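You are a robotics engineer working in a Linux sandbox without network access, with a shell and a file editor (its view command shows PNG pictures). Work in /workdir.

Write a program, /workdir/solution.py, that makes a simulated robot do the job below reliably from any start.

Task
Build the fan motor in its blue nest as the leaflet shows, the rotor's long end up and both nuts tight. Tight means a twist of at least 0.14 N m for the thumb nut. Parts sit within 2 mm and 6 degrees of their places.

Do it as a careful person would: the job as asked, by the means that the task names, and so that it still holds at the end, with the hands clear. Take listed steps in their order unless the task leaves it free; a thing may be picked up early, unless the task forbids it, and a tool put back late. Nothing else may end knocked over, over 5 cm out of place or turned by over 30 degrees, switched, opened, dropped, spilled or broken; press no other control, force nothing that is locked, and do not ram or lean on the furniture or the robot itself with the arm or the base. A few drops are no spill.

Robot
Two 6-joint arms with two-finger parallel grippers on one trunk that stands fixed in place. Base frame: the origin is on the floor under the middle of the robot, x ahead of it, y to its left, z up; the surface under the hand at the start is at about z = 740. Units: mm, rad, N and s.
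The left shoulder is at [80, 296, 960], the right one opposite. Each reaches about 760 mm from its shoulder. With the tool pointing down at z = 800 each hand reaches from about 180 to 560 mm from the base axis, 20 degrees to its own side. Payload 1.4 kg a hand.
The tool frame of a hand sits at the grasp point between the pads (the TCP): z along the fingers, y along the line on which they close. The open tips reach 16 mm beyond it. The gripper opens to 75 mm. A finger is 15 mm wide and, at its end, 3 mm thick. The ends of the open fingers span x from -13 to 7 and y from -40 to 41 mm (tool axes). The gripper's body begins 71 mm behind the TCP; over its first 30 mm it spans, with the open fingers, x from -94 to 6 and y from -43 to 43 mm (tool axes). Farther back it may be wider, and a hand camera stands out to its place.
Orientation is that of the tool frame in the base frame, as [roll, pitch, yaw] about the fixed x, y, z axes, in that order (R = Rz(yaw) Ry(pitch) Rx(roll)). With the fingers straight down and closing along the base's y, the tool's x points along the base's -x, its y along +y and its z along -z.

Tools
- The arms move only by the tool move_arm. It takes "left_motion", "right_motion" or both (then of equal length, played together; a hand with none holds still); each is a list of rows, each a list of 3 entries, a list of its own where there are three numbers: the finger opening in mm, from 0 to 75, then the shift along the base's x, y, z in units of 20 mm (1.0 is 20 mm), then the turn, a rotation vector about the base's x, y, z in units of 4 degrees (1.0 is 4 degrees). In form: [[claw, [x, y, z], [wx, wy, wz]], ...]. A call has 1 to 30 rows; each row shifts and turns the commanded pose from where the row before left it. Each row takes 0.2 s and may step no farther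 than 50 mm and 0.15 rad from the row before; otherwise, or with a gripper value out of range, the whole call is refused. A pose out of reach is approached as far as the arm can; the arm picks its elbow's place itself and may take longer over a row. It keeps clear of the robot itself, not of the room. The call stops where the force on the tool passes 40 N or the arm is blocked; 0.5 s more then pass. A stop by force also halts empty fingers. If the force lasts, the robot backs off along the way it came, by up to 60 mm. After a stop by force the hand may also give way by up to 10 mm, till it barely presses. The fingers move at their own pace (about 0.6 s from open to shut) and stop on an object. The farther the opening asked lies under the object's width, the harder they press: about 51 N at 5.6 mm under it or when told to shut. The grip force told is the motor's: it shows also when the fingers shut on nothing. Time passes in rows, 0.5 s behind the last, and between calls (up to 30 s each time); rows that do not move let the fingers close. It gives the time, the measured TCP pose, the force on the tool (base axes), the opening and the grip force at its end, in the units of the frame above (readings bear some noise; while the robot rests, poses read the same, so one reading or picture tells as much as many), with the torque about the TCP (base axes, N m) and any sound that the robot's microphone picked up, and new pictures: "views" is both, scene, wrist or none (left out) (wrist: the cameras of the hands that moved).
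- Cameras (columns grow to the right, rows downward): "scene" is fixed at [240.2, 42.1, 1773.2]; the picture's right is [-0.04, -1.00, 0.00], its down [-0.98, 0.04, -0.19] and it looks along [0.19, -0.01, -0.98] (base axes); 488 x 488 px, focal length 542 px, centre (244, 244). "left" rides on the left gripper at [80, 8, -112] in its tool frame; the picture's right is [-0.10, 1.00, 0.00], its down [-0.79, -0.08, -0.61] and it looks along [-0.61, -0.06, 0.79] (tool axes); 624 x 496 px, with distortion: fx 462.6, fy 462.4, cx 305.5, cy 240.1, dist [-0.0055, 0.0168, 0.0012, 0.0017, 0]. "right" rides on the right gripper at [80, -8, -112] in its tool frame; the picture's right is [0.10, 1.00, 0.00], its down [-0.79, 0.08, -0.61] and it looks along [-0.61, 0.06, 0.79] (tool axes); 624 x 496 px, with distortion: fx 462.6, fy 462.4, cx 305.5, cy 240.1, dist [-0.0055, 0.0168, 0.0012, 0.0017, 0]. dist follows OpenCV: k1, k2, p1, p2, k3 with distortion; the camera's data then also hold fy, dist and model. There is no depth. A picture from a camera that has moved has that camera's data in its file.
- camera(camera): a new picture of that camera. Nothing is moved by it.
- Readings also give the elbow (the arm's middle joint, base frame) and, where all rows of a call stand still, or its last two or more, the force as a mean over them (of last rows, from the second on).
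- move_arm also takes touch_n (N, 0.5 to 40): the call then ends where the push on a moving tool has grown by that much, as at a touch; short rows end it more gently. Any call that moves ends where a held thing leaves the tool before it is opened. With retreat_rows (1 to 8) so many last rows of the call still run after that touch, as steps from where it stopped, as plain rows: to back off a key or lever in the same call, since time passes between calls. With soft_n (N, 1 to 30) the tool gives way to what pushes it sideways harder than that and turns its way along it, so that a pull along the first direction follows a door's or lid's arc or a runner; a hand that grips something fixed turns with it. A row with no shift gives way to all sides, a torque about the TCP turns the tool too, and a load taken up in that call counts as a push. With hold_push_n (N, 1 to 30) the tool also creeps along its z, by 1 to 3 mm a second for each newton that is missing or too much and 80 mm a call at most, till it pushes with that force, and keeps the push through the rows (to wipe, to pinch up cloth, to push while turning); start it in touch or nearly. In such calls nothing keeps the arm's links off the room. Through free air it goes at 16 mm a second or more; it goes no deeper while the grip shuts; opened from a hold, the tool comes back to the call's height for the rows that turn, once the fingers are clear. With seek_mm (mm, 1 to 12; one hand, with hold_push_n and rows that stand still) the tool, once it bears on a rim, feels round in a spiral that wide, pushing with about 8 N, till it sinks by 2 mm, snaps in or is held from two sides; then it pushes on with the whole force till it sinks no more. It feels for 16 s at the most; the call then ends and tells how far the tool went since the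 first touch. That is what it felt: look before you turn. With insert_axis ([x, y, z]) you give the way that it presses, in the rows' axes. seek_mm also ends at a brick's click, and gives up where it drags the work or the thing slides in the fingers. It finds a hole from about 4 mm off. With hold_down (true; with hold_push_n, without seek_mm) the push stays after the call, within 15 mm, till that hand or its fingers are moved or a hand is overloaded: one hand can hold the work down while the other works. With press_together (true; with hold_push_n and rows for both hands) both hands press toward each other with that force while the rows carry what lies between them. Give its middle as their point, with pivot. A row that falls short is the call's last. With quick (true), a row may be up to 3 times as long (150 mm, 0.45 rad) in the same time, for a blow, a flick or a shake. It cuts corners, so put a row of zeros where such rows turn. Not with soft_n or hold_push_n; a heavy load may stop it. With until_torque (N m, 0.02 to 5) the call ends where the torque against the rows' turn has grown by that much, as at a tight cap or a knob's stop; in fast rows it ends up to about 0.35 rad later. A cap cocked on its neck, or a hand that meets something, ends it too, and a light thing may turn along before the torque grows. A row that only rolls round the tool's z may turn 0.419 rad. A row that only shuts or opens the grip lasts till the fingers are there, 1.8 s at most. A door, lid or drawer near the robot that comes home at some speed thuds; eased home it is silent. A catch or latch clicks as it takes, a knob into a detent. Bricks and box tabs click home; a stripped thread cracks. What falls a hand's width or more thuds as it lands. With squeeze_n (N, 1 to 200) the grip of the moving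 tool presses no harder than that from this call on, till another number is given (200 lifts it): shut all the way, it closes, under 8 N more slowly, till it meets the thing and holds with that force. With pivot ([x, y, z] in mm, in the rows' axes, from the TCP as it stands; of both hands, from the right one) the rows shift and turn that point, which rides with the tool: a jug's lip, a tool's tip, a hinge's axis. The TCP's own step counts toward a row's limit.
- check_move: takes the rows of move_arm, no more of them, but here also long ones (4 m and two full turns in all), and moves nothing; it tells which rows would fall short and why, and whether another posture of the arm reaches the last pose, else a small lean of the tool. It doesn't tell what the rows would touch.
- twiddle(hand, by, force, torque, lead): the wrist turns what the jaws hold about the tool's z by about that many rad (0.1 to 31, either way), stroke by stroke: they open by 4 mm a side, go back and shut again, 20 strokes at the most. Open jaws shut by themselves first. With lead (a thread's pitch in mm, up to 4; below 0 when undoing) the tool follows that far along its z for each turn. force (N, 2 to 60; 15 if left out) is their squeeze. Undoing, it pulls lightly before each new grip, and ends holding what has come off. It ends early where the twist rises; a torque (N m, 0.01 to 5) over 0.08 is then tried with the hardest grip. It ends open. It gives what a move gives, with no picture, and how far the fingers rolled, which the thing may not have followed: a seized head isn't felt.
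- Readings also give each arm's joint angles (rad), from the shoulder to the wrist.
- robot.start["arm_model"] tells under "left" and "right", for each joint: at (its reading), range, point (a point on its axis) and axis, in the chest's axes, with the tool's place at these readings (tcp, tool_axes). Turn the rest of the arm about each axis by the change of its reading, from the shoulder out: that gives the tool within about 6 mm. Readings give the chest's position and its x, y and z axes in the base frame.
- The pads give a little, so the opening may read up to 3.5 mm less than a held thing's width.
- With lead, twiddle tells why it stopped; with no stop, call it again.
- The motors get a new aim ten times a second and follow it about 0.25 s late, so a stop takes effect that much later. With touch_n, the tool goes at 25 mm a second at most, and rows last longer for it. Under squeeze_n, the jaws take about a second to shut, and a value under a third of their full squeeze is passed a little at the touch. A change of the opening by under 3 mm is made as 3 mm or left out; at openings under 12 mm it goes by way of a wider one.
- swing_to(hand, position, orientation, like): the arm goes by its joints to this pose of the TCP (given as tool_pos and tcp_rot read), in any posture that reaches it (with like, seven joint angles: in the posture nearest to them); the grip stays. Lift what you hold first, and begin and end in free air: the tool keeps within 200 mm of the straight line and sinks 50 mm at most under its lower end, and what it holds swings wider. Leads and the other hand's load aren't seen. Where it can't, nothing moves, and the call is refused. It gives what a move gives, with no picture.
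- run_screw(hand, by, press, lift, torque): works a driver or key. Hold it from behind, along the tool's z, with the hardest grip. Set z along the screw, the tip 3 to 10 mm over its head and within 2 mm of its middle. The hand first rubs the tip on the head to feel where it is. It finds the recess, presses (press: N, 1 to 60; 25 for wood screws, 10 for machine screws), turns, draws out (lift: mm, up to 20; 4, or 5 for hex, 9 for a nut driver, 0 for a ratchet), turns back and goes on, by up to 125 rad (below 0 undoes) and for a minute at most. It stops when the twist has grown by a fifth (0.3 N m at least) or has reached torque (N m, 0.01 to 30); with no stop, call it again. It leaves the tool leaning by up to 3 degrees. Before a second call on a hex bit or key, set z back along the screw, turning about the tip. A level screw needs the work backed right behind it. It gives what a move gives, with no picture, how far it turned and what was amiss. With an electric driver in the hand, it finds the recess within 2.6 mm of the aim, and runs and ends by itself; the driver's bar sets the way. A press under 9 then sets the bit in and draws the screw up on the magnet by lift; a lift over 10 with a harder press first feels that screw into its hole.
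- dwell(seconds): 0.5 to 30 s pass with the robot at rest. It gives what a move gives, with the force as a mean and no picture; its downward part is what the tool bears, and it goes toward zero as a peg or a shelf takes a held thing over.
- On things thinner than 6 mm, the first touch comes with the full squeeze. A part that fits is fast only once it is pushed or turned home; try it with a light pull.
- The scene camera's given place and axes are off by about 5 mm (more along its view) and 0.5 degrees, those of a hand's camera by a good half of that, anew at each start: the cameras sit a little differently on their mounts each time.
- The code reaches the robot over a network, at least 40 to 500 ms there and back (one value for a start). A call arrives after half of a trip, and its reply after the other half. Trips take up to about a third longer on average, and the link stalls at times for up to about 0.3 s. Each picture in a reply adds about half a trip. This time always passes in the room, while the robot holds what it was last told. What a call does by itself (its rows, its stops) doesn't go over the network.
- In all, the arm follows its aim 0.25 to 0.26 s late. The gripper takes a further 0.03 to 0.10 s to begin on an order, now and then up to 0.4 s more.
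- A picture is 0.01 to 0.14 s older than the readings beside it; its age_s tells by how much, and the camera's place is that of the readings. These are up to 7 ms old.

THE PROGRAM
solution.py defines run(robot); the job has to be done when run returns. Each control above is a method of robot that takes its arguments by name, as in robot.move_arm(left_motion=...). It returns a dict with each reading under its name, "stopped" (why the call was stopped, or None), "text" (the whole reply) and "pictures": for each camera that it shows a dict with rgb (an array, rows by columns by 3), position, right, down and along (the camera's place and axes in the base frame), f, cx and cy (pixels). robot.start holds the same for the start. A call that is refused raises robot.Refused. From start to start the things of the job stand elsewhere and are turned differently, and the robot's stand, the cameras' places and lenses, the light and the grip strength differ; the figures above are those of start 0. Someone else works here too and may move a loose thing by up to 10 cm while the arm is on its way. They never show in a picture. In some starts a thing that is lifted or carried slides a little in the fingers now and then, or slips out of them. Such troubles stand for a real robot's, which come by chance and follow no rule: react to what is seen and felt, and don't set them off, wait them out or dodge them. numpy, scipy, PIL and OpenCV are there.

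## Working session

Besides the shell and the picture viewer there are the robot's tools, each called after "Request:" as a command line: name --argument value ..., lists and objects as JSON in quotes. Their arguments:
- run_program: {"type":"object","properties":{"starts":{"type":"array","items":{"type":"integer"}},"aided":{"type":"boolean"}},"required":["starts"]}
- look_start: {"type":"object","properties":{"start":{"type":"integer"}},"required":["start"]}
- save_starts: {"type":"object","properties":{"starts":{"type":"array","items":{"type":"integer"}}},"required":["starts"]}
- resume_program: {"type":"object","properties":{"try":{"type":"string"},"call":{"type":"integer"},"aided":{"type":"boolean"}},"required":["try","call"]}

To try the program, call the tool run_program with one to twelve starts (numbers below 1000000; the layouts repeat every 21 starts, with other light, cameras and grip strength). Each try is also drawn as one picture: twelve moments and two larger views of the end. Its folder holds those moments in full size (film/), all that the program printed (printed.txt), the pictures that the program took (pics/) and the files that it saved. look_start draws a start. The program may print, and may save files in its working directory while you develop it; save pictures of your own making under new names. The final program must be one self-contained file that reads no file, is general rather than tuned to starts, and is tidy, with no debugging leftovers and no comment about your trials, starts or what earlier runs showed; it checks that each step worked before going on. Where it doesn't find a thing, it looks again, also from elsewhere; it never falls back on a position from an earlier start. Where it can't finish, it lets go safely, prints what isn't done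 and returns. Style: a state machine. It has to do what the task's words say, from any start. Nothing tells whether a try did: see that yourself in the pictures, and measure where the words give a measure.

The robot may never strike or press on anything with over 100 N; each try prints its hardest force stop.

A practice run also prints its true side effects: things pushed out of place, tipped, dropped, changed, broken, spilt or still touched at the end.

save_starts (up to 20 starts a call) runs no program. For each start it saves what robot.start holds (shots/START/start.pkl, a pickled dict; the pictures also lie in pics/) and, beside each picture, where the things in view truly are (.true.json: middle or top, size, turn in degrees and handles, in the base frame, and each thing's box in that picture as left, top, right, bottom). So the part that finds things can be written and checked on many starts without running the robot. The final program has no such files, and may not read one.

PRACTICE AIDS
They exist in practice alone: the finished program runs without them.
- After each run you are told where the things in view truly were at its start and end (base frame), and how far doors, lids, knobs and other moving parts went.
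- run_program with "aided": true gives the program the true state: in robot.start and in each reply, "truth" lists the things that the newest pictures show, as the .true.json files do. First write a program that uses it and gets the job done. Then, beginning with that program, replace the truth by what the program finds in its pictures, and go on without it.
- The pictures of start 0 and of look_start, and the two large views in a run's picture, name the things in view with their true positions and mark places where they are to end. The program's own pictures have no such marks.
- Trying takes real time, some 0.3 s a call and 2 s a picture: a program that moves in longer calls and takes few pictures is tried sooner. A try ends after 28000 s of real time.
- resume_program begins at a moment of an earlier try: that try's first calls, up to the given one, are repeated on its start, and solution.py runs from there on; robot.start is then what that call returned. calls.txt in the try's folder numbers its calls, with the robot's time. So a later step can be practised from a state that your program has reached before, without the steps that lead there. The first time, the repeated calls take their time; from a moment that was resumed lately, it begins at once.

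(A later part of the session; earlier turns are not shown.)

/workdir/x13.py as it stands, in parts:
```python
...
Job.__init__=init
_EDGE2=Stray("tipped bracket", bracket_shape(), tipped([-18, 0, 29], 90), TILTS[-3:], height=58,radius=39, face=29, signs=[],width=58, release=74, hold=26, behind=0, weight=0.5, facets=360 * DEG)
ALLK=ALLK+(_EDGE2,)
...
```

```bash
cd /workdir && cat src/z_main.py
```

```text
# ---------------------------------------------------------------------------------------------
# The job, as a state machine
# ---------------------------------------------------------------------------------------------

PARKING = {"left": 30, "right": 0}  # headings (degrees) at which an idle arm waits
Scan = collections.namedtuple("Scan", "radius claw headings")
SCANS = (Scan(280, 4, {"left": (6, -14, -34), "right": (22, 0)}),
         Scan(340, OPEN, {"left": (16, -4, -24, -44), "right": (44, 32, 11)}),
         Scan(200, 4, {"left": (20, -15, -50), "right": (50, 15, -20)}))
CALIBRATION = ((0, 0, 340), (28, 8, 290), (-28, 8, 290), (0, -11, 300), (0, 17, 280))  # swing, tilt, distance
SLIDE = 0.4  # a load that bears on something slides outward by about this (mm)
NEAR = 1.5  # a load this near to a height has reached it (mm)
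LIGHT, GENTLE, HARD = 2.0, 5.0, 33.0  # pushes (N)
SOFT = 14.0  # a squeeze (N)
COCKED = 4 * DEG
SLIPPED = 8.0  # a part that has slid this far in the fingers is taken anew (mm)
PECKS, RUBS, PRESSES = 7, 3, 4
PITCH = 0.8  # of the studs' thread (mm)
LAST_TURNS = 2.4  # a nut this near to its seat is turned with the hardest grip (mm)
STOP_TWIST, TIGHT = 0.25, 0.2  # N m, with a margin over the 0.14 that is asked for
TROUBLES, SET_DOWNS = 9, 9  # in one step, before giving up


class State(enum.Enum):
    FIND_NEST = enum.auto()
    CALIBRATE = enum.auto()
    SURVEY = enum.auto()
    PICK = enum.auto()
    RAISE_ROTOR = enum.auto()
    TURN_OVER = enum.auto()
    SET_DOWN = enum.auto()
    INSERT = enum.auto()
    REGRIP = enum.auto()
    RELEASE = enum.auto()
    CHECK = enum.auto()
    PRESS = enum.auto()
    RUN_DOWN = enum.auto()
    TIGHTEN = enum.auto()
    NEXT_STEP = enum.auto()
    RECOVER = enum.auto()
    FINISH = enum.auto()
    GIVE_UP = enum.auto()
    END = enum.auto()


class Job:
    """Each state is the method of its name, which returns the next state or raises Trouble."""

    def __init__(self, robot):
        self.robot = robot
        self.hands = [Hand(robot, name) for name in ("left", "right")]
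        self.hand = self.hands[0]
        self.site = self.plan = self.strokes = self.seen = None
        self.calibrated = False
        self.steps = list(STEPS)
        self.counts = collections.Counter()
        self.trouble = ""

    def run(self, state=State.FIND_NEST):
        while state is not State.END:
            enter(self, state)  #D
            try:
                self.counts[state] += 1
                state = getattr(self, state.name.lower())()
            except (Trouble, self.robot.Refused) as trouble:
                trace("\nTROUBLE", state.name, trouble)  #D
                self.trouble = str(trouble)
                state = State.RECOVER if self.counts[State.RECOVER] < TROUBLES else State.GIVE_UP

    @property
    def step(self):
        return self.steps[0]

    # ----- getting about

    def park(self, hand):
        joints = hand.lookout(PARKING[hand.name] * DEG)
        if np.abs(joints - hand.joints).max() > 0.05:
            self.leave(hand, joints)

    def leave(self, hand, joints, **options):
        """Goes to readings high above the bench."""
        hand.follow([*(self.site.route(hand, hand.model(joints)[0])[:1] if self.site else []), joints], **options)

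    def use(self, hand):
        if hand is not self.hand:
            self.park(self.hand)
        self.hand = hand
        return hand

    def travel(self, target, **options):
        self.hand.follow(self.site.route(self.hand, target), pace=24 if self.hand.load else 38, **options)

    def rise(self):
        """Takes the fingers straight up, out from among the studs and parts."""
        hand = self.hand
        height = BENCH + self.site.top() + 6 - apply(hand.place, gripper_points(hand.opening))[:, 2].min()
        if height > 3:
            hand.follow([hand.nearest(shifted(hand.place, height * UP))], pace=12)

    # ----- finding the way round

    def find_nest(self):
        for hand in self.hands:
            hand.find_mount()
            self.park(hand)
        nest = next((place for place in map(blue_patch, self.wide_views()) if place is not None), None)
        if nest is None:
            raise Trouble("the blue nest is not to be seen")
        self.site = Site(self.hands, nest)
        return State.CALIBRATE

    def wide_views(self):
        yield View(self.robot.camera(camera="scene")["pictures"]["scene"])
        for scan, hand in itertools.product(SCANS, self.hands):
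            for heading in scan.headings[hand.name]:
                self.use(hand).follow([hand.lookout(heading * DEG, scan.radius)], look=True)
                yield hand.view()

    def calibrate(self):
        """Each hand looks at the nest from several sides and so learns where it truly is."""
        site, whole = self.site, NEST.joined(REAR)
        for hand in self.hands:
            self.use(hand)
            bearing, distance = hand.bearing_of(site.nest[:3, 3])
            tilt, found = np.clip((distance - 480) / 4.5, 12, 28) * DEG, 0
            for swing, more, away in CALIBRATION:
                target = hand.sight(site.nest[:3, 3] + 10 * UP, bearing + swing * DEG, tilt + more * DEG, away)
                hand.follow([hand.nearest(shifted(target, UP * max(0, BENCH + 150 - target[2, 3])))], look=True)
                view = hand.view()
                start = view.locate(whole, site.nest, 28, [hand.body()])[0] if found else self.first_sight(view)
                fit = hand.measure(view, whole, site.nest, start=start, spreads=WIDE)
                trace("  cal", hand.name, round(fit.agreement, 2), fit.step * D6)  #D
                if fit.good(0.7):
                    hand.learn(fit, view)
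                    found += 1
            if found < 3:
                raise Trouble(f"the {hand.name} hand does not see the nest well")
        self.calibrated = True
        return State.SURVEY

    def first_sight(self, view):
        """The nest in a picture of a hand that is not calibrated. The first hand settles how it is turned."""
        site, others, patch = self.site, [self.hand.body()], blue_patch(view)
        if patch is None:
            return view.locate(NEST, site.nest, 66, others)[0]
        guesses = [upright(view.eye + (patch[:3, 3] - view.eye) * scale, yaw_of(patch) + yaw * DEG)
                   for scale in (0.93, 1, 1.07) for yaw in (-7, 0, 7, 83, 90, 97)]
        found = view.search(NEST, guesses, 18, others)[0]
        if self.hand is self.hands[0]:
            site.nest = site.home = site.stack = upright(site.nest[:3, 3], wrap(yaw_of(found), math.pi))
        return upright(found[:3, 3], yaw_of(site.nest) + wrap(yaw_of(found) - yaw_of(site.nest), math.pi))

    def survey(self):
        """Charts the bench anew, as things may have been moved, and plans the next move of a part."""
        site, kind = self.site, self.step.kind
        left = [step.kind for step in self.steps]
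        chart, strays = Chart(site.nest, site.bodies()), STRAYS.get(kind, [])
        for scan in SCANS:
            may_have_fallen = self.counts[State.PICK] > 0 or scan is not SCANS[0]
            kinds = [other for other in KINDS if other in left] + strays * may_have_fallen
            for hand in (self.hand, site.other(self.hand)):
                other = site.other(self.use(hand))
                for heading in scan.headings[hand.name]:
                    self.leave(hand, hand.lookout(heading * DEG, scan.radius), claw=scan.claw, look=True)
                    chart.add(hand.view(), kinds, hand.body(), other.spheres(other.joints))
            if len(chart.of_kind(kind)) >= left.count(kind):
                break
        site.chart = chart
        trace("  chart", [(p.kind.name, *p.foot[:2].round().tolist(), *[round(yaw_of(p.place) / DEG), round(p.merit, 2)] * p.kind.is_stray) for p in chart.parts])  #D
        parts = [grip for part in chart.of_kind(kind) or chart.of_kind(*strays) for grip in part.grips()]
        if not parts:
            raise Trouble(f"no {kind.name} is to be seen on the bench")
        if self.counts[State.SET_DOWN] > SET_DOWNS:
            raise Trouble(f"the {kind.name} does not come to stand within reach")
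        self.park(self.hand)
        self.plan = site.plan(self.step, parts, may_relay=self.counts[State.SET_DOWN] < 2)
        if self.plan is None:
            raise Trouble(f"no hand can bring the {kind.name} to its place")
        p = self.plan  #D
        trace("  plan", p.hand.name, round(p.cost, 1), p.part.foot, np.array([p.tilt, p.take, p.give or 0]) / DEG, p.heir and p.heir.name, p.part.kind.width)  #D
        return State.PICK

    # ----- moving a part

    def pick(self):
        plan, hand = self.plan, self.use(self.plan.hand)
        kind, back = plan.part.kind, -level(plan.take)
        hand.attend(upright(plan.part.foot, plan.take) if kind.square else plan.part.place,
                    uncertainty([6, 6, 0.1], [0.05, 0.05, 2 if kind.facets else 0.01]))

        def grasp():
            turned = wrap(yaw_of(hand.subject) - plan.take, kind.facets) if kind.facets else 0
            return kind.grasp(hand.subject[:3, 3], plan.take + turned, plan.tilt)

        def look(reach):
            view, others = hand.view(), self.site.bodies(stout=True)
            start = view.locate(kind.shape, hand.subject, reach, [hand.body(), *others])[0]
            fit = hand.measure(view, kind.shape, None, others, start=start, spreads=WIDE)
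            trace("  see", round(fit.agreement, 2), fit.step * D6, "miss", difference(hand.place, grasp()) * D6)  #D
            if not fit.good(0.6 if reach > 20 else 0.42):
                raise Trouble(f"the {kind.name} is no longer where it was")
            hand.learn(fit, view)

        self.travel(shifted(grasp(), 45 * UP + 20 * back), claw=OPEN, look=True)
        look(50)
        hand.go(shifted(grasp(), (26 if kind.square else 14) * UP + 3 * back), pace=16, claw=kind.claw, look=True)
        look(12)
        hand.go(shifted(grasp(), 3 * UP), pace=6, look=True)
        look(6)
        for attempt in range(4):
            tolerance = (0.9 if kind.hold < 5 else 1.5) + 0.25 * attempt
            if np.abs(difference(hand.place, grasp())[:3]).max() < tolerance:
                break
            hand.settle(grasp(), 0.8 * tolerance)
            look(4)
        else:
            raise Trouble(f"the fingers do not get round the {kind.name}")
        self.site.chart.parts = [part for part in self.site.chart.parts if part is not plan.part.charted]
        if kind is LONG_END:
            return State.RAISE_ROTOR
        foot = hand.subject[:3, 3]
        hand.grip(0, squeeze_n=SOFT)
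        if self.take_up(kind, hand.subject) > SLIPPED:
            plan.give = plan.take
            self.stand(foot)
            raise Trouble(f"the {kind.name} has slid in the fingers")
        if kind in QUARTER_TURNS:
            return State.TURN_OVER
        return State.SET_DOWN if plan.heir else State.INSERT

    def take_up(self, kind, place, play=Load.LOOSE):
        """Shuts the fingers on a part, lifts it a little and makes sure of it. Tells how far it has slid."""
        hand = self.hand
        hand.grip(0, squeeze_n=HARDEST)
        load = Load(hand, kind, place)
        trace("  closed", hand.opening, load.held[:3, 3])  #D
        if not load.is_there():
            raise Trouble(f"the fingers missed the {kind.name}")
        load.held[1, 3] = 0
        hand.load, hand.weight, gripped = load, kind.weight, load.held[:3, 3]
        hand.go(shifted(hand.place, 22 * UP), pace=8, look=True)
        load.check(hand.view(), self.site.bodies(stout=True), play)
        trace(" at", load.held[:3, 3])  #D
        return np.linalg.norm(load.held[:3, 3] - gripped)

    def raise_rotor(self):
        """Tips the fallen rotor up by its long end, in a grip so light that the shaft turns in it."""
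        hand = self.hand
        hand.pinch(ROTOR.width)
        route = [hand.nearest(shifted(hand.place, hand.subject[:3, :3] @ way)) for way in FALLEN.RAISING]
        hand.follow(route, pace=4, free=False)
        hand.grip(0, squeeze_n=40)
        hanging = upright((hand.place @ Load.PADS)[:3, 3] - (ROTOR.height - 10) * UP)
        self.take_up(ROTOR, hanging, Load.SWUNG)
        return State.SET_DOWN

    def turn_over(self):
        """Has the bracket set down a quarter turn nearer to upright, if there is room for that."""
        hand, part = self.hand, self.plan.part
        turned = Part(QUARTER_TURNS[part.kind], part.place, part.merit)
        if self.site.free_spot(hand, hand, turned, hand.load.tilt - 90 * DEG):
            self.plan.part, self.plan.heir = turned, hand
            hand.load.regard_as(turned.kind)
        return State.SET_DOWN

    def holding(self, foot, square_to=None):
        """The tool's pose at which the load stands upright at `foot`, with the planned heading."""
        load = self.hand.load
        yaw = self.plan.give - heading_of(inverse(load.held))
        if square_to is not None and load.kind.square:
            yaw += wrap(yaw_of(square_to) - yaw, 90 * DEG)
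        return upright(foot, yaw) @ inverse(load.held)

    def set_down(self):
        """Takes the load to a bare spot, to be picked anew from there."""
        hand, plan = self.hand, self.plan
        found = self.site.free_spot(hand, plan.heir or hand, plan.part, hand.load.tilt)
        plan.give, spot = found or (plan.take, plan.part.foot)
        self.travel(self.holding(spot + 25 * UP))
        self.stand(spot)
        return State.SURVEY

    def stand(self, spot):
        """Lowers the load until the bench bears it, and lets it go."""
        hand = self.hand
        hand.go(self.holding(spot + min(8, hand.load.place[2, 3] - spot[2]) * UP), pace=5)
        for depth in range(0, 60, 4):
            hand.go(self.holding(spot - depth * UP), pace=1.5, free=False)
            trace(" stand", difference(hand.load.place, upright(spot, yaw_of(hand.load.place))) * D6)  #D
            height = hand.load.place[2, 3] - spot[2]
            if height > 5 - depth:
                break
        hand.go(self.holding(spot + (height + 2) * UP), pace=3, free=False, look=True)
        with contextlib.suppress(Trouble):
            hand.load.check(hand.view())
        hand.go(self.holding(spot + (height - 1.5) * UP), pace=1.5, free=False)
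        trace(" stood", difference(hand.load.place, upright(spot, yaw_of(hand.load.place))) * D6)  #D
        self.let_go(40)

    def let_go(self, rise):
        hand, kind = self.hand, self.hand.load.kind
        hand.weight = 0.0
        hand.ease()
        hand.load = None
        hand.grip(kind.release)
        hand.go(shifted(hand.place, rise * UP), pace=10)

    # ----- fitting a part

    def offset(self):
        """Where the load's foot is: its distance from the line of its seat, and its height."""
        foot = apply(inverse(self.site.seat(self.step, 0)), self.hand.load.place[:3, 3])
        return float(np.linalg.norm(foot[:2])), float(foot[2])
< truncated lines 317-342 >
... in step.gates:
            self.drive(gate + 3, GENTLE)
            self.pass_gate(gate, step.force if gate == step.gates[-1] else GENTLE)
        self.drive(step.rest, step.force)
        return State.REGRIP if step is LOWER_BEARING else State.RELEASE

    def descend(self, goal):
        """Brings the load down in line through free air, looking on the way."""
        for attempt in range(8):
            height = self.offset()[1]
            if height < goal + max(2, 0.7 * attempt):
                return
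            self.move_load(max(height - 28, goal + 7 * (height > goal + 16)), pace=7)
        raise Trouble(f"something holds the {self.step.name} up")

    def pass_gate(self, gate, most):
        """Sets the load on the rim and rubs it into line until it goes in; later tries feel round about."""
        step, hand = self.step, self.hand
        shallow = step.rest > gate - step.through
        inward = -SLIDE * level(hand.bearing_of(self.site.stack[:3, 3])[0])
        for peck in range(PECKS):
            if self.offset()[1] < gate - step.through:
                return
            aside, tolerance = 0.8 * level(2.4 * peck) * (peck > 1), 0.8 + 0.1 * peck
            if peck:
                hand.ease()
                self.move_load(gate + 7, aside=aside + inward, pace=3, look=False)
                self.move_load(gate + 3, aside=aside + inward, pace=2)
            off, height = self.move_load(gate + 1, gate - 3.5, aside=aside + inward, pace=1.5, free=False)
            for _ in range(RUBS):
                if height > gate - step.through and (off > tolerance or height > gate + 0.5):
                    hand.push = -LIGHT * UP
                    off, height = self.move_load(height - 0.5, aside=aside, pace=1, free=False)
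            in_mouth = height < gate - 0.7 or off < tolerance and height < gate + 0.5
            if in_mouth and (shallow or self.drive(gate - step.through - NEAR, most, LIGHT)):
                return
        raise Trouble(f"the {step.name} does not go in")

    def drive(self, goal, most, force=0.0):
        """Lowers the load where it is guided, with the push that a tight fit needs. Tells whether it got there."""
        hand, height = self.hand, self.offset()[1]
        force = max(force, -hand.push[2])
        while height > goal + NEAR and force <= most:
            hand.push, stride = -force * UP, 3 if force > 1.5 else 10
            target = max(goal - 1.5, height - stride)
            before, height = height, self.move_load(target, pace=stride / 3.5, free=False)[1]
            force = max(0.0, force + (2 if before - height < 1 else 0.3 * (height - target)))
        return height <= goal + NEAR

    def push_down(self, joints, force):
        """Presses down from these readings with a force that rises slowly, and takes it off again."""
        hand, aims = self.hand, []
        for push in np.r_[np.linspace(-hand.push[2], force, 4 + int(force / 2.5))[1:], force, force]:
            hand.push = -push * UP
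            aims.append(hand.aim_for(joints, 0))
        hand.play(aims, hand.claw)
        trace("  pushed", force, hand.reply[hand.name + "_ft_force"])  #D
        hand.ease()

    def regrip(self):
        """Takes the bearing anew by its upper edge, so that the fingers keep it square as they push it in."""
        hand, site, step, plan = self.hand, self.site, self.step, self.plan

        def grasp():
            return BEARING.grasp(site.seat(step, step.rest + 2.2)[:3, 3], plan.give, plan.tilt)

        self.push_down(hand.joints, 2 * GENTLE)
        self.let_go(2)
        for _ in range(4):
            site.observe(hand, [(BEARING.shape, site.seat(step, step.rest))])
            trace(" regrip", difference(hand.place, grasp()) * D6)  #D
            if np.abs(difference(hand.place, grasp())[:3] / [1.3, 1.3, 0.7]).max() < 1:
                break
            hand.settle(grasp(), 0.6)
        hand.grip(0)
        trace(" regripped", hand.opening)  #D
        if BEARING.is_held(hand.opening):
            self.push_down(hand.joints, HARD - 3)
        hand.grip(BEARING.release)
        return State.CHECK

    def release(self):
        hand, step = self.hand, self.step
        if step.kind is not NUT:
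            hand.weight = 0.0
            self.push_down(hand.joints, min(HARD, 5 - hand.push[2]))
        self.let_go(max(10.0, self.site.top() + 8 - self.offset()[1] - step.kind.hold))
        return State.CHECK

    def find_on_stack(self, view, heights):
        """The step's part on the stack, at about one of the given heights, or None."""
        site, kind = self.site, self.step.kind
        others = [self.hand.body(), *site.bodies()]
        spread = uncertainty([0.5, 0.5, 2], [1, 1, 1] if kind.square else [4, 4, 1])
        fits = [view.fit(kind.shape, site.seat(self.step, height), spread, others) for height in heights]
        fit = max(fits, key=lambda found: found.agreement)
        trace(" on stack", round(fit.agreement, 2), fit.count, difference(fit.place, site.seat(self.step, 0)) * D6)  #D
        return fit.place if fit.good() else None

    def check(self):
        """Looks whether the part is home, and decides what it still needs."""
        hand, site, step = self.hand, self.site, self.step
        self.rise()
        site.attend(hand)
        foot = site.seat(step, step.seat + step.kind.face)[:3, 3]
        bearing, distance = hand.bearing_of(foot)
        swing = (0, 18, -18)[self.counts[State.RECOVER] % 3] * DEG
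        target = hand.sight(foot, bearing + swing, np.clip((distance - 440) / 5, 10, 30) * DEG, 190)
        self.travel(shifted(target, UP * max(0, BENCH + OVER_ALL + 18 - target[2, 3])), claw=OPEN, look=True)
        view = site.observe(hand, [(step.kind.shape, site.seat(step, step.rest))], kept=0.3)
        self.seen = self.find_on_stack(view, np.arange(step.seat, step.gates[0] + 3, 2.5))
        if self.seen is None:
            return State.SURVEY
        foot = apply(inverse(site.seat(step, 0)), self.seen[:3, 3])
        if step.kind is NUT and foot[2] < step.gates[0] - step.through:
            return State.NEXT_STEP if self.counts["tight"] and foot[2] < step.seat + LAST_TURNS else State.RUN_DOWN
        pressed = self.counts[State.PRESS]
        is_down = foot[2] < step.seat + (1.9 if pressed or step.kind.square else 1.2)
        is_level = lean_of(self.seen) < COCKED or pressed == PRESSES
        if is_down and is_level and (pressed or step.rest == step.seat):
            return State.NEXT_STEP
        if pressed < PRESSES:
            return State.PRESS
        raise Trouble(f"the {step.name} does not go home")

    def press(self):
        """Presses the part home with the fingertips; one that is cocked is pressed toward its high side."""
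        hand, site, step, plan = self.hand, self.site, self.step, self.plan
        relative = inverse(site.stack) @ self.seen
        face, span = apply(relative, step.kind.face * UP), step.span
        if step is LOWER_BEARING and lean_of(relative) > COCKED:
            face, span = face - 8.5 * unit(relative[:3, 2] * [1, 1, 0]), 4

        def above(height):
            return pressing(apply(site.stack, face) + height * UP, plan.give, plan.tilt)

        clear = max(20.0, site.top() + 12 - relative[2, 3] - step.kind.face)
        self.travel(above(clear + 4), claw=step.span + 14)
        for height, claw in ((14, step.span + 14), (4, span)):
            hand.follow([hand.fine(above(height), site.stack[:3, 3])], pace=height, claw=claw, look=True)
            site.observe(hand, [(step.kind.shape, site.stack @ relative)])
            trace(" press", difference(hand.place, above(0)) * D6)  #D
        hand.settle(above(2), 1.3)
        trace(" press", difference(hand.place, above(0)) * D6)  #D
        joints = hand.fine(above(0), site.stack[:3, 3])
        hand.follow([joints], pace=1.5, free=False)
        self.push_down(joints, min(HARD, 24 + 4 * self.counts[State.PRESS]))
        hand.go(above(10), pace=5)
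        hand.go(above(clear), pace=12, claw=step.span + 14)
        return State.CHECK

    # ----- nuts

    def at_nut(self, heading):
        return turning(self.seen[:3, 3], heading, self.strokes.tilt)

    def strokes_for(self, way):
        """How many strokes take the nut this far down its thread."""
        return math.ceil(way / PITCH * 2 * math.pi / np.ptp(self.strokes.headings))

    def arc(self, headings):
        route, joints = [], self.hand.joints
        for heading in headings:
            joints = self.hand.joints_for(self.at_nut(heading), joints)[0]
            route.append(joints)
        return route

    def see_nut(self):
        """Measures the nut's height on its stud."""
        height = apply(inverse(self.site.stack), self.seen[:3, 3])[2]
        view = self.site.observe(self.hand, [(NUT.shape, self.seen)])
        place = self.find_on_stack(view, [height])
        if place is None:
            raise Trouble("the nut does not show on its stud")
        height = apply(inverse(self.site.stack), place[:3, 3])[2]
        self.seen = self.site.seat(self.step, height)
        trace("  yaw", [t["yaw"] for t in self.robot.truth or [] if t["name"] == "thumb nut" and t["centre"][2] > 800], end="")  #D
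        return height

    def grip_nut(self, squeeze):
        hand = self.hand
        hand.settle(self.at_nut(self.strokes.headings[0]), 1.6)
        trace("  nut miss", difference(hand.place, self.at_nut(self.strokes.headings[0]))[:3])  #D
        hand.grip(0, squeeze_n=squeeze)
        if abs(hand.opening - NUT.width + 1) > 3.5:
            raise Trouble("the fingers missed the nut")

    def turn_back(self):
        """Lets the nut go, swings back to the beginning of a stroke and tells the nut's height."""
        hand, headings = self.hand, self.strokes.headings
        hand.ease()
        hand.grip(NUT_CLAW)
        back = [heading for heading in headings[:0:-1] if heading > heading_of(hand.place)]
        hand.follow(self.arc([*back, headings[0]]), look=True)
        return self.see_nut()

    def run_down(self):
        """Starts the nut on its thread and turns it most of the way down, with a light grip."""
        site, step = self.site, self.step
        self.counts["tight"] = 0
        self.park(self.hand)
        self.strokes = site.strokes(step)
        if self.strokes is None:
            raise Trouble("no hand can turn the nut")
        hand, headings = self.use(self.strokes.hand), self.strokes.headings
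        trace("  strokes", hand.name, np.array([self.strokes[1], headings[0], headings[-1]]) / DEG)  #D
        site.attend(hand)
        middle = headings[len(headings) // 2]
        self.travel(shifted(self.at_nut(middle), 38 * UP), claw=NUT_CLAW, look=True)
        self.see_nut()
        hand.go(shifted(self.at_nut(middle), 12 * UP), pace=10, look=True)
        self.see_nut()
        hand.go(self.at_nut(middle), pace=4)
        hand.follow(self.arc([heading for heading in headings if heading < middle]), look=True)
        self.see_nut()
        heights, patience = [self.turn_back()], self.strokes_for(1.4)
        while heights[-1] > step.seat + LAST_TURNS:
            if len(heights) > patience and heights[-1 - patience] - heights[-1] < 0.3:
                raise Trouble("the nut does not run down")
            self.grip_nut(SOFT)
            hand.push = -1.0 * UP * (heights[-1] > step.rest - 0.6)
            hand.follow(self.arc(headings[1:]), pace=32, free=False)
            trace("  turned", hand.opening, round(hand.twist(self.seen[:3, 3]), 2), difference(hand.place, self.at_nut(headings[-1])) * D6)  #D
            heights.append(self.turn_back())
        return State.TIGHTEN

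    def feel_twists(self):
        """Turns a little way in steps, and yields the twists that are read once the play is taken up."""
        for angle in range(5, 38, 4):
            self.hand.follow(self.arc([self.strokes.headings[0] - angle * DEG]), pace=14, free=False)
            if angle > 5:
                trace(" felt [%.2f]" % self.hand.twist(self.seen[:3, 3]))  #D
                yield self.hand.twist(self.seen[:3, 3])

    def tighten(self):
        """Turns on until the twist has stopped the hand twice, and measures it against that of the empty hand."""
        hand, idle, stops = self.hand, np.mean(list(self.feel_twists())), 0
        for _ in range(self.strokes_for(LAST_TURNS + 2) + 6):
            self.turn_back()
            self.grip_nut(HARDEST)
            if stops < 2:
                hand.follow(self.arc(self.strokes.headings[1:]), pace=28, free=False, until_torque=STOP_TWIST)
                stops = stops + 1 if hand.reply["stopped"] else 0
            elif any(twist - idle > TIGHT for twist in self.feel_twists()):
                break
            else:
                stops = 1
        else:
            raise Trouble("the nut does not come tight")
        self.counts["tight"] = 1
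        hand.ease()
        hand.grip(NUT_CLAW)
        return State.CHECK

    # ----- between the steps

    def next_step(self):
        step = self.steps.pop(0)
        self.site.built = self.site.built.joined(step.kind.shape, (*step.centre, step.seat))
        self.site.mishaps.clear()
        self.counts.clear()
        return State.SURVEY if self.steps else State.FINISH

    def recover(self):
        """Gets the hand clear, and takes up the step again from what is then seen."""
        hand, plan = self.hand, self.plan
        hand.ease()
        if not self.calibrated:
            return State.FIND_NEST
        self.site.mishaps.append((hand, hand.place))
        if hand.load and hand.load.is_there():
            off, height = self.offset()
            if off < 3 and height < self.step.gates[-1] - self.step.through:
                return State.RELEASE
            hand.go(shifted(hand.place, 8 * UP), pace=4)
            once_more = self.counts[State.INSERT] % 2 and not plan.heir and not self.counts[State.GIVE_UP]
            return State.INSERT if once_more else State.SET_DOWN
        hand.load, hand.weight = None, 0.0
        if hand.claw < ROTOR.width:
            hand.grip(min(OPEN, hand.opening + 6), squeeze_n=HARDEST)
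        return State.CHECK

    def finish(self):
        for hand in self.hands:
            self.park(hand)
        print("The motor is built and both nuts are tight.")
        return State.END

    def give_up(self):
        """Leaves a held part standing safely, takes the hands clear and tells what is left to do."""
        print(f"Not done: {', '.join(step.name for step in self.steps)}. Last trouble: {self.trouble}.")
        try:
            state = self.recover()
            if state in (State.RELEASE, State.SET_DOWN):
                getattr(self, state.name.lower())()
            if self.calibrated:
                self.rise()
            self.park(self.hand)
        except (Trouble, self.robot.Refused) as trouble:
            print(f"The {self.hand.name} hand stays where it is: {trouble}.")
        return State.END


def run(robot):
    Job(robot).run()
```

```bash
cd /workdir && sed -i 's/tipped(\[-18, 0, 29\], 90)/tipped([-18, 0, 29], 90*DEG)/' x13.py && python build.py dev x13.py && cat x9.py && cat src/e_hand.py
```

```text
# topples the rotor, to practise standing it up
import random
def _T(self,w):
    r=self.robot.camera(camera=self.hand.name)
    print(w,*[(*map(int,t['centre'][:2]),t.get('tilt')) for t in r.get('truth') or [] if t['name']=='rotor'],end=' ')
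def _insert(self):
    hand=self.hand;self.cycles=getattr(self,'cycles',0)+1
    if self.cycles>2: _lg(self,40);return State.END
    for k in range(20):
        try: hand.go(nudged(hand.place,np.r_[0,0,-16,level(random.uniform(0,6.3))*10*DEG]),pace=6,free=False);break
        except Trouble: pass
    _lg(self,40);self.counts.clear();self.site.mishaps.clear();print('\n@%d tip'%self.robot.n,end=' ')
    return State.SURVEY
Job.insert=_insert
_sd=Job.set_down
Job.set_down=lambda self:_sd(self) if self.plan.part.kind is FALLEN else _insert(self)
_init=Job.__init__
def init(self,robot):
    _init(self,robot);self.steps=list(STEPS[2:])+[STEPS[1]]
Job.__init__=init
_lg=Job.let_go
def _let(self,rise):
    _T(self,'b');_lg(self,rise);_T(self,'a')
Job.let_go=_let
_rc=Job.recover
def _rec_(self):
    print('<<%d %s>>'%(self.robot.n,self.trouble[:50]),end=' ');return _rc(self)
Job.recover=_rec_
TROUBLES=3


# ---------------------------------------------------------------------------------------------
# A hand: where it truly is, and how to take it somewhere
# ---------------------------------------------------------------------------------------------

OPEN = 75.0
HARDEST = 200.0
FRICTION = np.array([5.5, 15.0, 8.0, 6.5, 7.5, 5.0]) * 1e-3  # how far each joint trails its aim (rad)
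SCATTER = np.array([1.5, 3.0, 3.5, 3.5, 2.0, 2.0]) * 1e-3  # of where a joint comes to rest (rad)
WANDER = 0.7  # of where the tool comes to rest besides (mm)
PLAY = np.array([3.0, 0.5, 0.5, 1.0, 2.0, 1.0]) * 1e-3  # half the backlash of each joint (rad)
STIFFNESS = np.array([80.0, 80.0, 80.0, 10.0, 10.0, 10.0])  # N m per rad
LINK_MASSES = (1.2, 1.0, 0.45, 0.4, 0.75)
NO_FORCE = np.zeros(3)

# The errors that each hand learns from its pictures.
OFFSETS, SAG, SLACK, TOOL, FRAME, LOCAL, SUBJECT = (slice(i, i + 6) for i in range(0, 42, 6))
ERROR_SPREAD = np.r_[0.0, [0.04] * 5, 0.06 / STIFFNESS, [0.4] * 6, [1.5] * 3, 0.01, 0.01, 0.0,
                     25.0, 25.0, 6.0, 0.012, 0.012, 0.08, [0.5] * 3, [0.002] * 3, [0.0] * 6]
SURPRISE = 18.0  # chi-square of a fit that the known doubt does not explain
UPSET = uncertainty(2.5, 0.6)
MIDDLE = np.array([520.0, 0.0, BENCH])  # the frame's own error turns about this point


class Trouble(Exception):
    """Something went otherwise than planned; the step may be tried again."""


def lever(arm):
    """Turns a nudge about one point into the same nudge about a point `arm` further."""
    matrix = np.eye(6)
    matrix[:3, 3:] = np.cross(arm, np.eye(3))
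    return matrix


class Lag:
    """Learns where the joints rest beside their aim: off by a droop, and behind by friction."""

    def __init__(self):
        self.values = np.r_[np.zeros(6), FRICTION]
        self.doubt = np.diag(np.r_[[0.002] * 6, 0.25 * FRICTION, [1.0] * 3, [0.0] * 3] ** 2)

    def offset(self, lead):
        """`lead` is the way that each joint went last, from -1 to 1."""
        return self.values[:6] - lead * self.values[6:]

    def lose_command(self):
        """Allows for the robot having set its commanded pose anew, as it does after a stop."""
        self.doubt[12:, 12:] += uncertainty(8, 2)

    def learn(self, surprise, lead, way, per_drift):
        """Takes in how far the joints missed. Returns the share of it that is drift of the commanded pose."""
        self.doubt += np.diag(np.r_[np.r_[[0.0015] * 6, 0.15 * FRICTION] ** 2 * way, [0.15 ** 2] * 3, [0.0] * 3])
        moved = np.abs(lead) > 0.99
        slopes, per_mm = np.hstack([np.eye(6), -np.diag(lead), per_drift])[moved], per_drift[moved, :3]
        spread = slopes @ self.doubt @ slopes.T + np.diag(SCATTER[moved] ** 2) + per_mm @ per_mm.T * WANDER ** 2
        weighted = np.linalg.solve(spread, surprise[moved])
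        step = self.doubt @ slopes.T @ weighted * 4 / max(4.0, math.sqrt(surprise[moved] @ weighted))
        self.doubt -= self.doubt @ slopes.T @ np.linalg.solve(spread, slopes @ self.doubt)
        self.values += step[:12]
        return step[12:]


class Hand:
    """Poses are true ones, in the frame that the nest fixes; `joints` are the motors' readings."""

    def __init__(self, robot, name):
        self.robot = robot
        self.name = name
        self.side = 1 if name == "left" else -1
        self.chain = Chain(robot.start, name)
        self.errors = np.zeros(len(ERROR_SPREAD))
        self.errors[SAG] = 0.08 / STIFFNESS
        self.doubt = np.diag(ERROR_SPREAD ** 2)
        self.lag = Lag()
        self.subject = None
        self.load = None
        self.weight = 0.0
        self.push = NO_FORCE
        self.slack = np.zeros(6)
        self.claw = OPEN
        self.joints = np.array(robot.start[name + "_joint angles"])[self.chain.used]
        self.take(robot.start)
        self.command, self.aim = self.read, self.joints
        self.mount = inverse(self.read) @ View(robot.start["pictures"][name]).camera

    # ----- readings

    def take(self, reply):
        self.reply = reply
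        self.read = pose(reply[self.name + "_tool_pos"],
                         Rotation.from_euler("xyz", reply[self.name + "_tcp_rot"]).as_matrix())
        self.opening = reply[self.name + "_opening"]
        joints = np.array(reply[self.name + "_joint angles"])[self.chain.used]
        weights = np.array([5.0] * 3 + [0.7e3] * 3)  # against the noise of the joints' own readings
        slopes = self.chain.jacobian(joints) * weights[:, None]
        miss = difference(self.read, self.chain.forward(joints)) * weights
        self.pass_through(joints + np.linalg.solve(slopes.T @ slopes + 1e6 * np.eye(6), slopes.T @ miss))

    def pass_through(self, joints):
        """Follows the backlash, and lets the local error fade with the way gone."""
        self.slack = np.clip(self.slack + (joints - self.joints) / PLAY, -1, 1)
        kept = math.exp(-np.linalg.norm(joints - self.joints) / 0.6)
        self.joints = joints
        self.errors[LOCAL] *= kept
        self.doubt[LOCAL] *= kept
        self.doubt[:, LOCAL] *= kept
        self.doubt[LOCAL, LOCAL] += np.diag(ERROR_SPREAD[LOCAL] ** 2) * (1 - kept ** 2) * 1.3

    def twist(self, axis):
        """The torque that the motors tell of, about the upright line through `axis` (N m)."""
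        force = self.reply[self.name + "_ft_force"]
        return self.reply[self.name + "_torque"][2] + np.cross(self.place[:3, 3] - axis, force)[2] / 1000

    def model(self, joints):
        """The true pose at these readings, and how it depends on the errors."""
        tool, points, axes = self.chain.frames(joints)
        centres = [points[1:3].mean(0), points[2:4].mean(0), points[3], points[4], apply(tool, [-43, 0, -95])]
        torque = (np.cross(tool[:3, 3] - points, -self.push - self.weight * UP) * axes).sum(1) / 1000
        for link, (mass, centre) in enumerate(zip(LINK_MASSES, centres)):
            torque[:link + 2] += (np.cross(centre - points, -9.81e-3 * mass * UP) * axes).sum(1)[:link + 2]
        slack = -PLAY * self.slack
        e = self.errors
        true_joints = joints + e[OFFSETS] + e[SAG] * torque + (1 + e[SLACK]) * slack
        place = nudged(pose(MIDDLE), e[FRAME]) @ pose(-MIDDLE) @ self.chain.forward(true_joints)
        place = nudged(place @ nudged(np.eye(4), e[TOOL]), e[LOCAL])
        jacobian = self.chain.jacobian(true_joints)
        return place, np.hstack([jacobian, jacobian * torque, jacobian * slack, np.kron(np.eye(2), place[:3, :3]),
                                 lever(place[:3, 3] - MIDDLE - e[FRAME][:3]), np.eye(6), np.zeros((6, 6))])

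    @property
    def place(self):
        return self.model(self.joints)[0]

    def joints_for(self, target, joints=None):
        """The readings at which the tool is at `target`, and what is missed (mm)."""
        joints = self.chain.guess(target) if joints is None else joints
        for _ in range(2):
            as_read = self.chain.forward(joints) @ inverse(self.model(joints)[0]) @ target
            joints, miss = self.chain.solve(as_read, joints)
        return joints, miss

    def reach(self, target, bend=0.7):
        """The readings for `target` if it lies well within reach, else None."""
        joints, miss = self.joints_for(target)
        room = np.minimum(joints - self.chain.limits[:, 0], self.chain.limits[:, 1] - joints)
        return joints if miss < 0.5 and joints[2] > bend and room.min() > 0.12 else None

    def bearing_of(self, point):
        """The heading that points straight out from the shoulder toward `point`, and its distance."""
        way = np.asarray(point)[:2] - self.chain.points[0][:2]
        return math.atan2(way[1], way[0]), float(np.linalg.norm(way))

    def nearest(self, target):
        """The readings for `target`, drawn toward the shoulder and out of a backward tilt as far as is needed."""
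        heading = self.bearing_of(target[:3, 3])[0]
        for back in range(0, 300, 8):
            righted = target @ tipped([0, 0, 0], np.clip(tilt_of(target), -back * DEG / 2, 0))
            joints = self.reach(shifted(righted, -back * level(heading)), 0.62)
            if joints is not None:
                return joints
        raise Trouble(f"a pose is out of the {self.name} arm's reach")

    def spheres(self, joints):
        """Balls (x, y, z, radius) that cover the arm from the shoulder to the fingertips."""
        tool, points, _ = self.chain.frames(joints)
        links = np.vstack([np.linspace(points[1], points[2], 6), np.linspace(points[2], points[3], 6), points[4]])
        return np.vstack([np.c_[links, np.full(len(links), 60.0)],
                          np.c_[apply(tool, HAND_BALLS[:, :3]), HAND_BALLS[:, 3]]])

    def body(self):
        return gripper_shape(self.opening, self.side), self.place

    # ----- pictures

    def view(self):
        """A picture from this hand's camera, at the pose that the camera is believed to have."""
        if self.name not in (self.reply.get("pictures") or {}):
            self.reply = {**self.reply, "pictures": self.robot.camera(camera=self.name)["pictures"]}
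        view = View(self.reply["pictures"][self.name])
        view.camera = self.place @ self.mount
        return view

    def find_mount(self):
        """Measures how the camera sits, from the outline of the fingers."""
        view = self.view()
        view.camera = self.mount
        fingers = Shape()
        fingers.samples = gripper_shape(self.opening, self.side).samples
        tries = []
        for depth in (-4, 0, 4):
            start = pose(view.camera[:3, 2] * depth)
            shift, score = view.best_shift(fingers, start, 30)
            tries.append((score, shifted(start, (view.rays(view.centre + shift) - view.rays(view.centre)) * 130)))
        fit = view.fit(fingers, np.eye(4), uncertainty(3, 0.25), start=max(tries, key=lambda t: t[0])[1],
                       spreads=WIDE)
        if fit.good(0.75):
            self.mount = inverse(fit.place) @ self.mount
        return fit.good(0.75)

    def attend(self, place, covariance):
        """Makes a loose thing the subject, whose pose is then learnt along with the hand's errors."""
        self.subject = place
        self.errors[SUBJECT] = 0
        self.doubt[SUBJECT] = self.doubt[:, SUBJECT] = 0
        self.doubt[SUBJECT, SUBJECT] = covariance

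    def loosen(self, home, covariance, kept):
        """Allows for the subject having been pushed about within its play round `home`."""
        self.subject = nudged(home, kept * difference(self.subject, home))
        self.doubt[SUBJECT] *= kept
        self.doubt[:, SUBJECT] *= kept
        self.doubt[SUBJECT, SUBJECT] += covariance * (1 - kept ** 2)

    def measure(self, view, shape, place=None, others=(), wary=True, **options):
        """Fits a fixed thing at `place`, or else the subject. A surprise is put down to a passing error."""
        expected = self.subject if place is None else place
        tool, slopes = self.model(self.joints)
        slopes = -lever(expected[:3, 3] - tool[:3, 3]) @ slopes
        slopes[:, SUBJECT] = np.eye(6) * (place is None)
        covariance = slopes @ self.doubt @ slopes.T
        fit = view.fit(shape, expected, covariance, [self.body(), *others], **options)
        fit.slopes, fit.covariance, fit.step = slopes, covariance, difference(fit.place, expected)
        if wary and fit.good() and fit.step @ np.linalg.solve(covariance, fit.step) > SURPRISE:
            trace("(!)", end="")  #D
            self.doubt[LOCAL, LOCAL] += UPSET
            return self.measure(view, shape, place, others, wary=False, start=fit.place)
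        return fit

    def learn(self, fit, view):
        record("fit", self, fit=fit)  #D
        shared = self.doubt @ fit.slopes.T
        self.errors += shared @ np.linalg.solve(fit.covariance, fit.step)
        weights = np.linalg.solve(np.eye(6) + fit.information @ fit.covariance, fit.information)
        self.doubt -= shared @ weights @ shared.T
        self.doubt = (self.doubt + self.doubt.T) / 2
        self.doubt[LOCAL, LOCAL] += np.diag(ERROR_SPREAD[LOCAL] ** 2) * 0.03
        if self.subject is not None:
            self.subject = nudged(self.subject, self.errors[SUBJECT])
            self.errors[SUBJECT] = 0
        view.camera = self.place @ self.mount

    def track(self, view, shape, place=None, others=(), agreement=0.7):
        """Learns from a thing in the picture, searching more widely if it is not where expected."""
        fit = self.measure(view, shape, place, others)
        if fit.count > 40 and fit.agreement < agreement:
            self.doubt[LOCAL, LOCAL] += UPSET
            start = view.locate(shape, self.subject if place is None else place, 36, [self.body(), *others])[0]
            fits = [self.measure(view, shape, place, others, **options)
                    for options in ({}, {"start": start, "spreads": WIDE})]
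            fit = max(fits, key=lambda found: found.agreement)
        if fit.good(count=40):
            self.learn(fit, view)
        trace(f"[{fit.agreement:.2f}/{fit.count}]", end="")  #D
        return fit.good(count=40)

    # ----- moves

    def play(self, aims, claw, **options):
        """One row for each set of joint aims, or more where the step would be too long."""
        steps = []
        for aim in aims:
            whole = difference(self.chain.forward(aim), self.command)
            count = 1 + int(max(np.linalg.norm(whole[:3]) / 47, np.linalg.norm(whole[3:]) / 0.145))
            steps += [whole / count] * count
            self.command, self.aim = nudged(self.command, whole), aim
        self.send(steps, claw, **options)

    def send(self, steps, claw, look=False, **options):
        self.claw = float(claw)
        rows = [[self.claw, (step[:3] / 20).tolist(), (step[3:] / (4 * DEG)).tolist()]
                for step in steps + [np.zeros(6)] * look]
        for first in range(0, len(rows), 30):
            if look and first + 30 >= len(rows):
                options["views"] = "wrist"
            reply = self.robot.move_arm(**{self.name + "_motion": rows[first:first + 30]}, **options)
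            self.take(reply)
            record("move", self, options=options)  #D
            if "the measured one" in reply["text"] or "out of reach" in reply["text"]:
                self.command, self.aim = self.read, self.joints
                self.lag.lose_command()
            if "torque grew" in (reply["stopped"] or ""):
                return
            if reply["stopped"]:
                raise Trouble(reply["stopped"])

    def aim_for(self, joints, lead):
        """The aim at which the joints rest at these readings, under the load and the push."""
        torque = self.chain.jacobian(joints)[:3].T @ (self.push + self.weight * UP) / 1000
        return joints + torque / STIFFNESS - self.lag.offset(lead)

    def spaced(self, route, pace):
        """Joint readings for rows of at most `pace` mm along the route, easing in and out."""
        fine = np.vstack([np.linspace(a, b, 2 + int(np.abs(b - a).max() / 0.05))[:-1]
                          for a, b in zip(route, route[1:])] + [route[-1]])
        poses = [self.chain.forward(joints) for joints in fine]
        steps = np.array([difference(b, a) for a, b in zip(poses, poses[1:])])
        way = np.r_[0, np.cumsum(np.maximum(np.linalg.norm(steps[:, :3], axis=1),
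                                            np.linalg.norm(steps[:, 3:], axis=1) * 280) + 1e-9)]
        count = math.ceil(way[-1] / pace) + (way[-1] > pace / 2)
        speeds = np.minimum(1, np.minimum(np.arange(count) + 1, count - np.arange(count)) / 2)
        marks = np.cumsum(speeds) / speeds.sum() * way[-1]
        return np.array([np.interp(marks, way, column) for column in fine.T]).T

    def follow(self, route, pace=38, claw=None, free=True, **options):
        """Follows a list of joint readings. `free` tells that nothing is touched at the end."""
        start, lead, aims = self.joints, np.zeros(6), []
        for joints in self.spaced([start, *route], pace):
            lead = np.clip(lead + (joints - self.joints) / 1.2e-3, -1, 1)
            aims.append(self.aim_for(joints, lead))
            self.pass_through(joints)
        self.play(aims, self.claw if claw is None else claw, **options)
        if free:
            record("land", self, miss=self.joints - route[-1], lead=lead, way=route[-1] - start)  #D
            axes = block_diag(np.eye(3), self.command[:3, :3])
            per_drift = np.linalg.pinv(self.chain.jacobian(self.joints)) @ axes
            drift = self.lag.learn(self.joints - route[-1], lead, np.linalg.norm(self.joints - start), per_drift)
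            self.command = nudged(self.command, axes @ drift)

    def line(self, targets):
        """Joint readings along straight lines through the given poses."""
        route, place, joints = [], self.place, self.joints
        for target in targets:
            step = difference(target, place)
            count = 1 + int(max(np.linalg.norm(step[:3]) / 20, np.linalg.norm(step[3:]) / 0.1))
            for i in range(count):
                joints, miss = self.joints_for(nudged(place, step * (i + 1) / count), joints)
                if miss > 3 or joints[2] < 0.35:
                    raise Trouble(f"a pose is out of the {self.name} arm's reach")
                route.append(joints)
            place = target
        return route

    def fine(self, target, point):
        """Readings for a pose close by. A small turn of the shoulder is left to the wrist, which is finer."""
        joints = self.line([target])[-1]
        spare = joints[0] - self.joints[0]
        if abs(spare) < 0.005:
            slopes = np.diag([1, 1, 1, 25, 25, 100]) @ lever(point - self.place[:3, 3]) @ self.chain.jacobian(joints)
            joints += np.r_[-spare, np.linalg.lstsq(slopes[:, 1:], slopes[:, 0] * spare, rcond=None)[0]]
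        return joints

    def go(self, *targets, **options):
        self.follow(self.line(targets), **options)

    def settle(self, target, tolerance, claw=None):
        """Goes to a pose close by, and again while the readings tell that it was missed."""
        too_high = 0
        for attempt in range(8):
            miss = difference(self.place, target)[:3]
            if np.abs(miss).max() < tolerance * (1 + 0.1 * attempt):
                return
            too_high = too_high + 1 if miss[2] > 3.5 else 0
            if too_high > 4:
                raise Trouble(f"something holds the {self.name} hand up")
            self.follow([self.fine(target, apply(target, [0, 0, FINGER_END]))], pace=3, claw=claw)

    def ease(self):
        """Ends any push, so that the arm stays where it is when the fingers open."""
        rows, self.push = 2 + int(-self.push[2] / 4), NO_FORCE
        self.play(np.linspace(self.aim, self.aim_for(self.joints, 0), rows)[1:], self.claw)

    def grip(self, claw, **options):
        self.send([np.zeros(6)], claw, **options)

    def pinch(self, width):
        """Grips a thin thing lightly. The squeeze comes out unevenly, so it is read and tried again."""
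        claw = width - 0.9
        for _ in range(16):
            with contextlib.suppress(Trouble):
                self.grip(width + 6)
                self.grip(claw, squeeze_n=HARDEST)
                squeeze = self.reply[self.name + "_finger_force"]
                trace(f" pinch {claw:.2f} {self.opening} {squeeze}")  #D
                if 2.5 < squeeze < 10:
                    return
                if self.opening < width - 1.5:
                    break
                claw += 0.1 if squeeze > 5 else -0.1
        raise Trouble(f"the {self.name} hand finds no light grip")

    def lookout(self, heading, radius=280):
        """The readings at which the camera looks over the bench from high up."""
        target = pose(self.chain.points[0] * [1, 1, 0] + radius * level(heading) + (BENCH + 235) * UP,
                      tool_axes(heading, 5 * DEG))
        return self.chain.solve(target, self.chain.guess(target))[0]

    def sight(self, point, heading, tilt, distance):
        """A pose at which the camera sees `point` beside the fingertips."""
        axes = tool_axes(heading, tilt)
        return pose(point - axes @ (LENS + distance * np.array([-0.41, 0, 0.91])), axes)


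class Load:
    """A part between the fingers; its poses are in the tool frame."""

    SNUG = uncertainty([0.5, 0.25, 0.5], [0.3, 0.7, 0.3])
    LOOSE = uncertainty([0.7, 0.5, 4.0], [0.5, 6.0, 0.5])  # along the heading, across it, and up
    SWUNG = uncertainty([4.0, 0.5, 4.0], [0.5, 15.0, 0.5])
    PADS = pose([2, 0, 11])  # a load leans about this point

    def __init__(self, hand, kind, place):
        self.hand = hand
        self.kind = kind
        self.held = self.anchor = inverse(hand.place) @ place
        self.agreement = None

    @property
    def place(self):
        return self.hand.place @ self.held

    @property
    def tilt(self):
        """Of the hand, when the part is upright."""
        return tilt_of(inverse(self.held))

    def regard_as(self, kind):
        """Makes another side of the part its foot."""
        self.held = self.anchor = self.held @ self.kind.lie @ inverse(kind.lie)
        self.kind = kind

    def is_there(self):
        return self.kind.is_held(self.hand.opening)

    def search(self, view, others):
        """Where the part shows best if it has leant over, and if it has sunk: as (expected, found)."""
        pads, shape = self.hand.place @ self.PADS, self.kind.shape
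        leaning = [pads @ tipped([0, 0, 0], lean * DEG) @ inverse(pads) @ self.place for lean in range(-30, 31, 5)]
        yield self.hand.place @ self.anchor, view.search(shape, leaning, 40, others)[0]
        if self.kind is ROTOR:
            sunk = view.search(shape, [shifted(self.place, -depth * UP) for depth in range(8, 36, 3)], 10, others)[0]
            yield sunk, sunk

    def check(self, view, others=(), play=LOOSE):
        """Measures how the part sits in the fingers, since it may have slid."""
        if not self.is_there():
            raise Trouble(f"the {self.kind.name} is not in the fingers")
        tool, shape, others = self.hand.place, self.kind.shape, [self.hand.body(), *others]
        anchor = tool @ self.anchor
        axes = lever(anchor[:3, 3] - (tool @ self.PADS)[:3, 3]) @ np.kron(np.eye(2), turn(UP * heading_of(tool)))
        fit = view.fit(shape, anchor, axes @ self.SNUG @ axes.T, others, start=self.place)
        moved = separation(fit.place, anchor) > 1.2
        if self.agreement is None or moved or fit.agreement < self.agreement - 0.12:
            tries = [(anchor, fit.place, NARROW), *((*poses, WIDE) for poses in self.search(view, others))]
            loose = max((view.fit(shape, expected, axes @ play @ axes.T, others, start, spreads)
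                         for expected, start, spreads in tries), key=lambda found: found.agreement * found.good(0))
            if moved or loose.agreement > fit.agreement + 0.05:
                fit = loose
                trace(" slid", difference(inverse(tool) @ fit.place, self.anchor) * D6, end="")  #D
            if not fit.good(0.45):
                raise Trouble(f"the {self.kind.name} does not sit well in the fingers")
            self.anchor, self.agreement = inverse(tool) @ fit.place, fit.agreement
        trace(f"[h{fit.agreement:.2f}]", end="")  #D
        self.held = inverse(tool) @ fit.place
```

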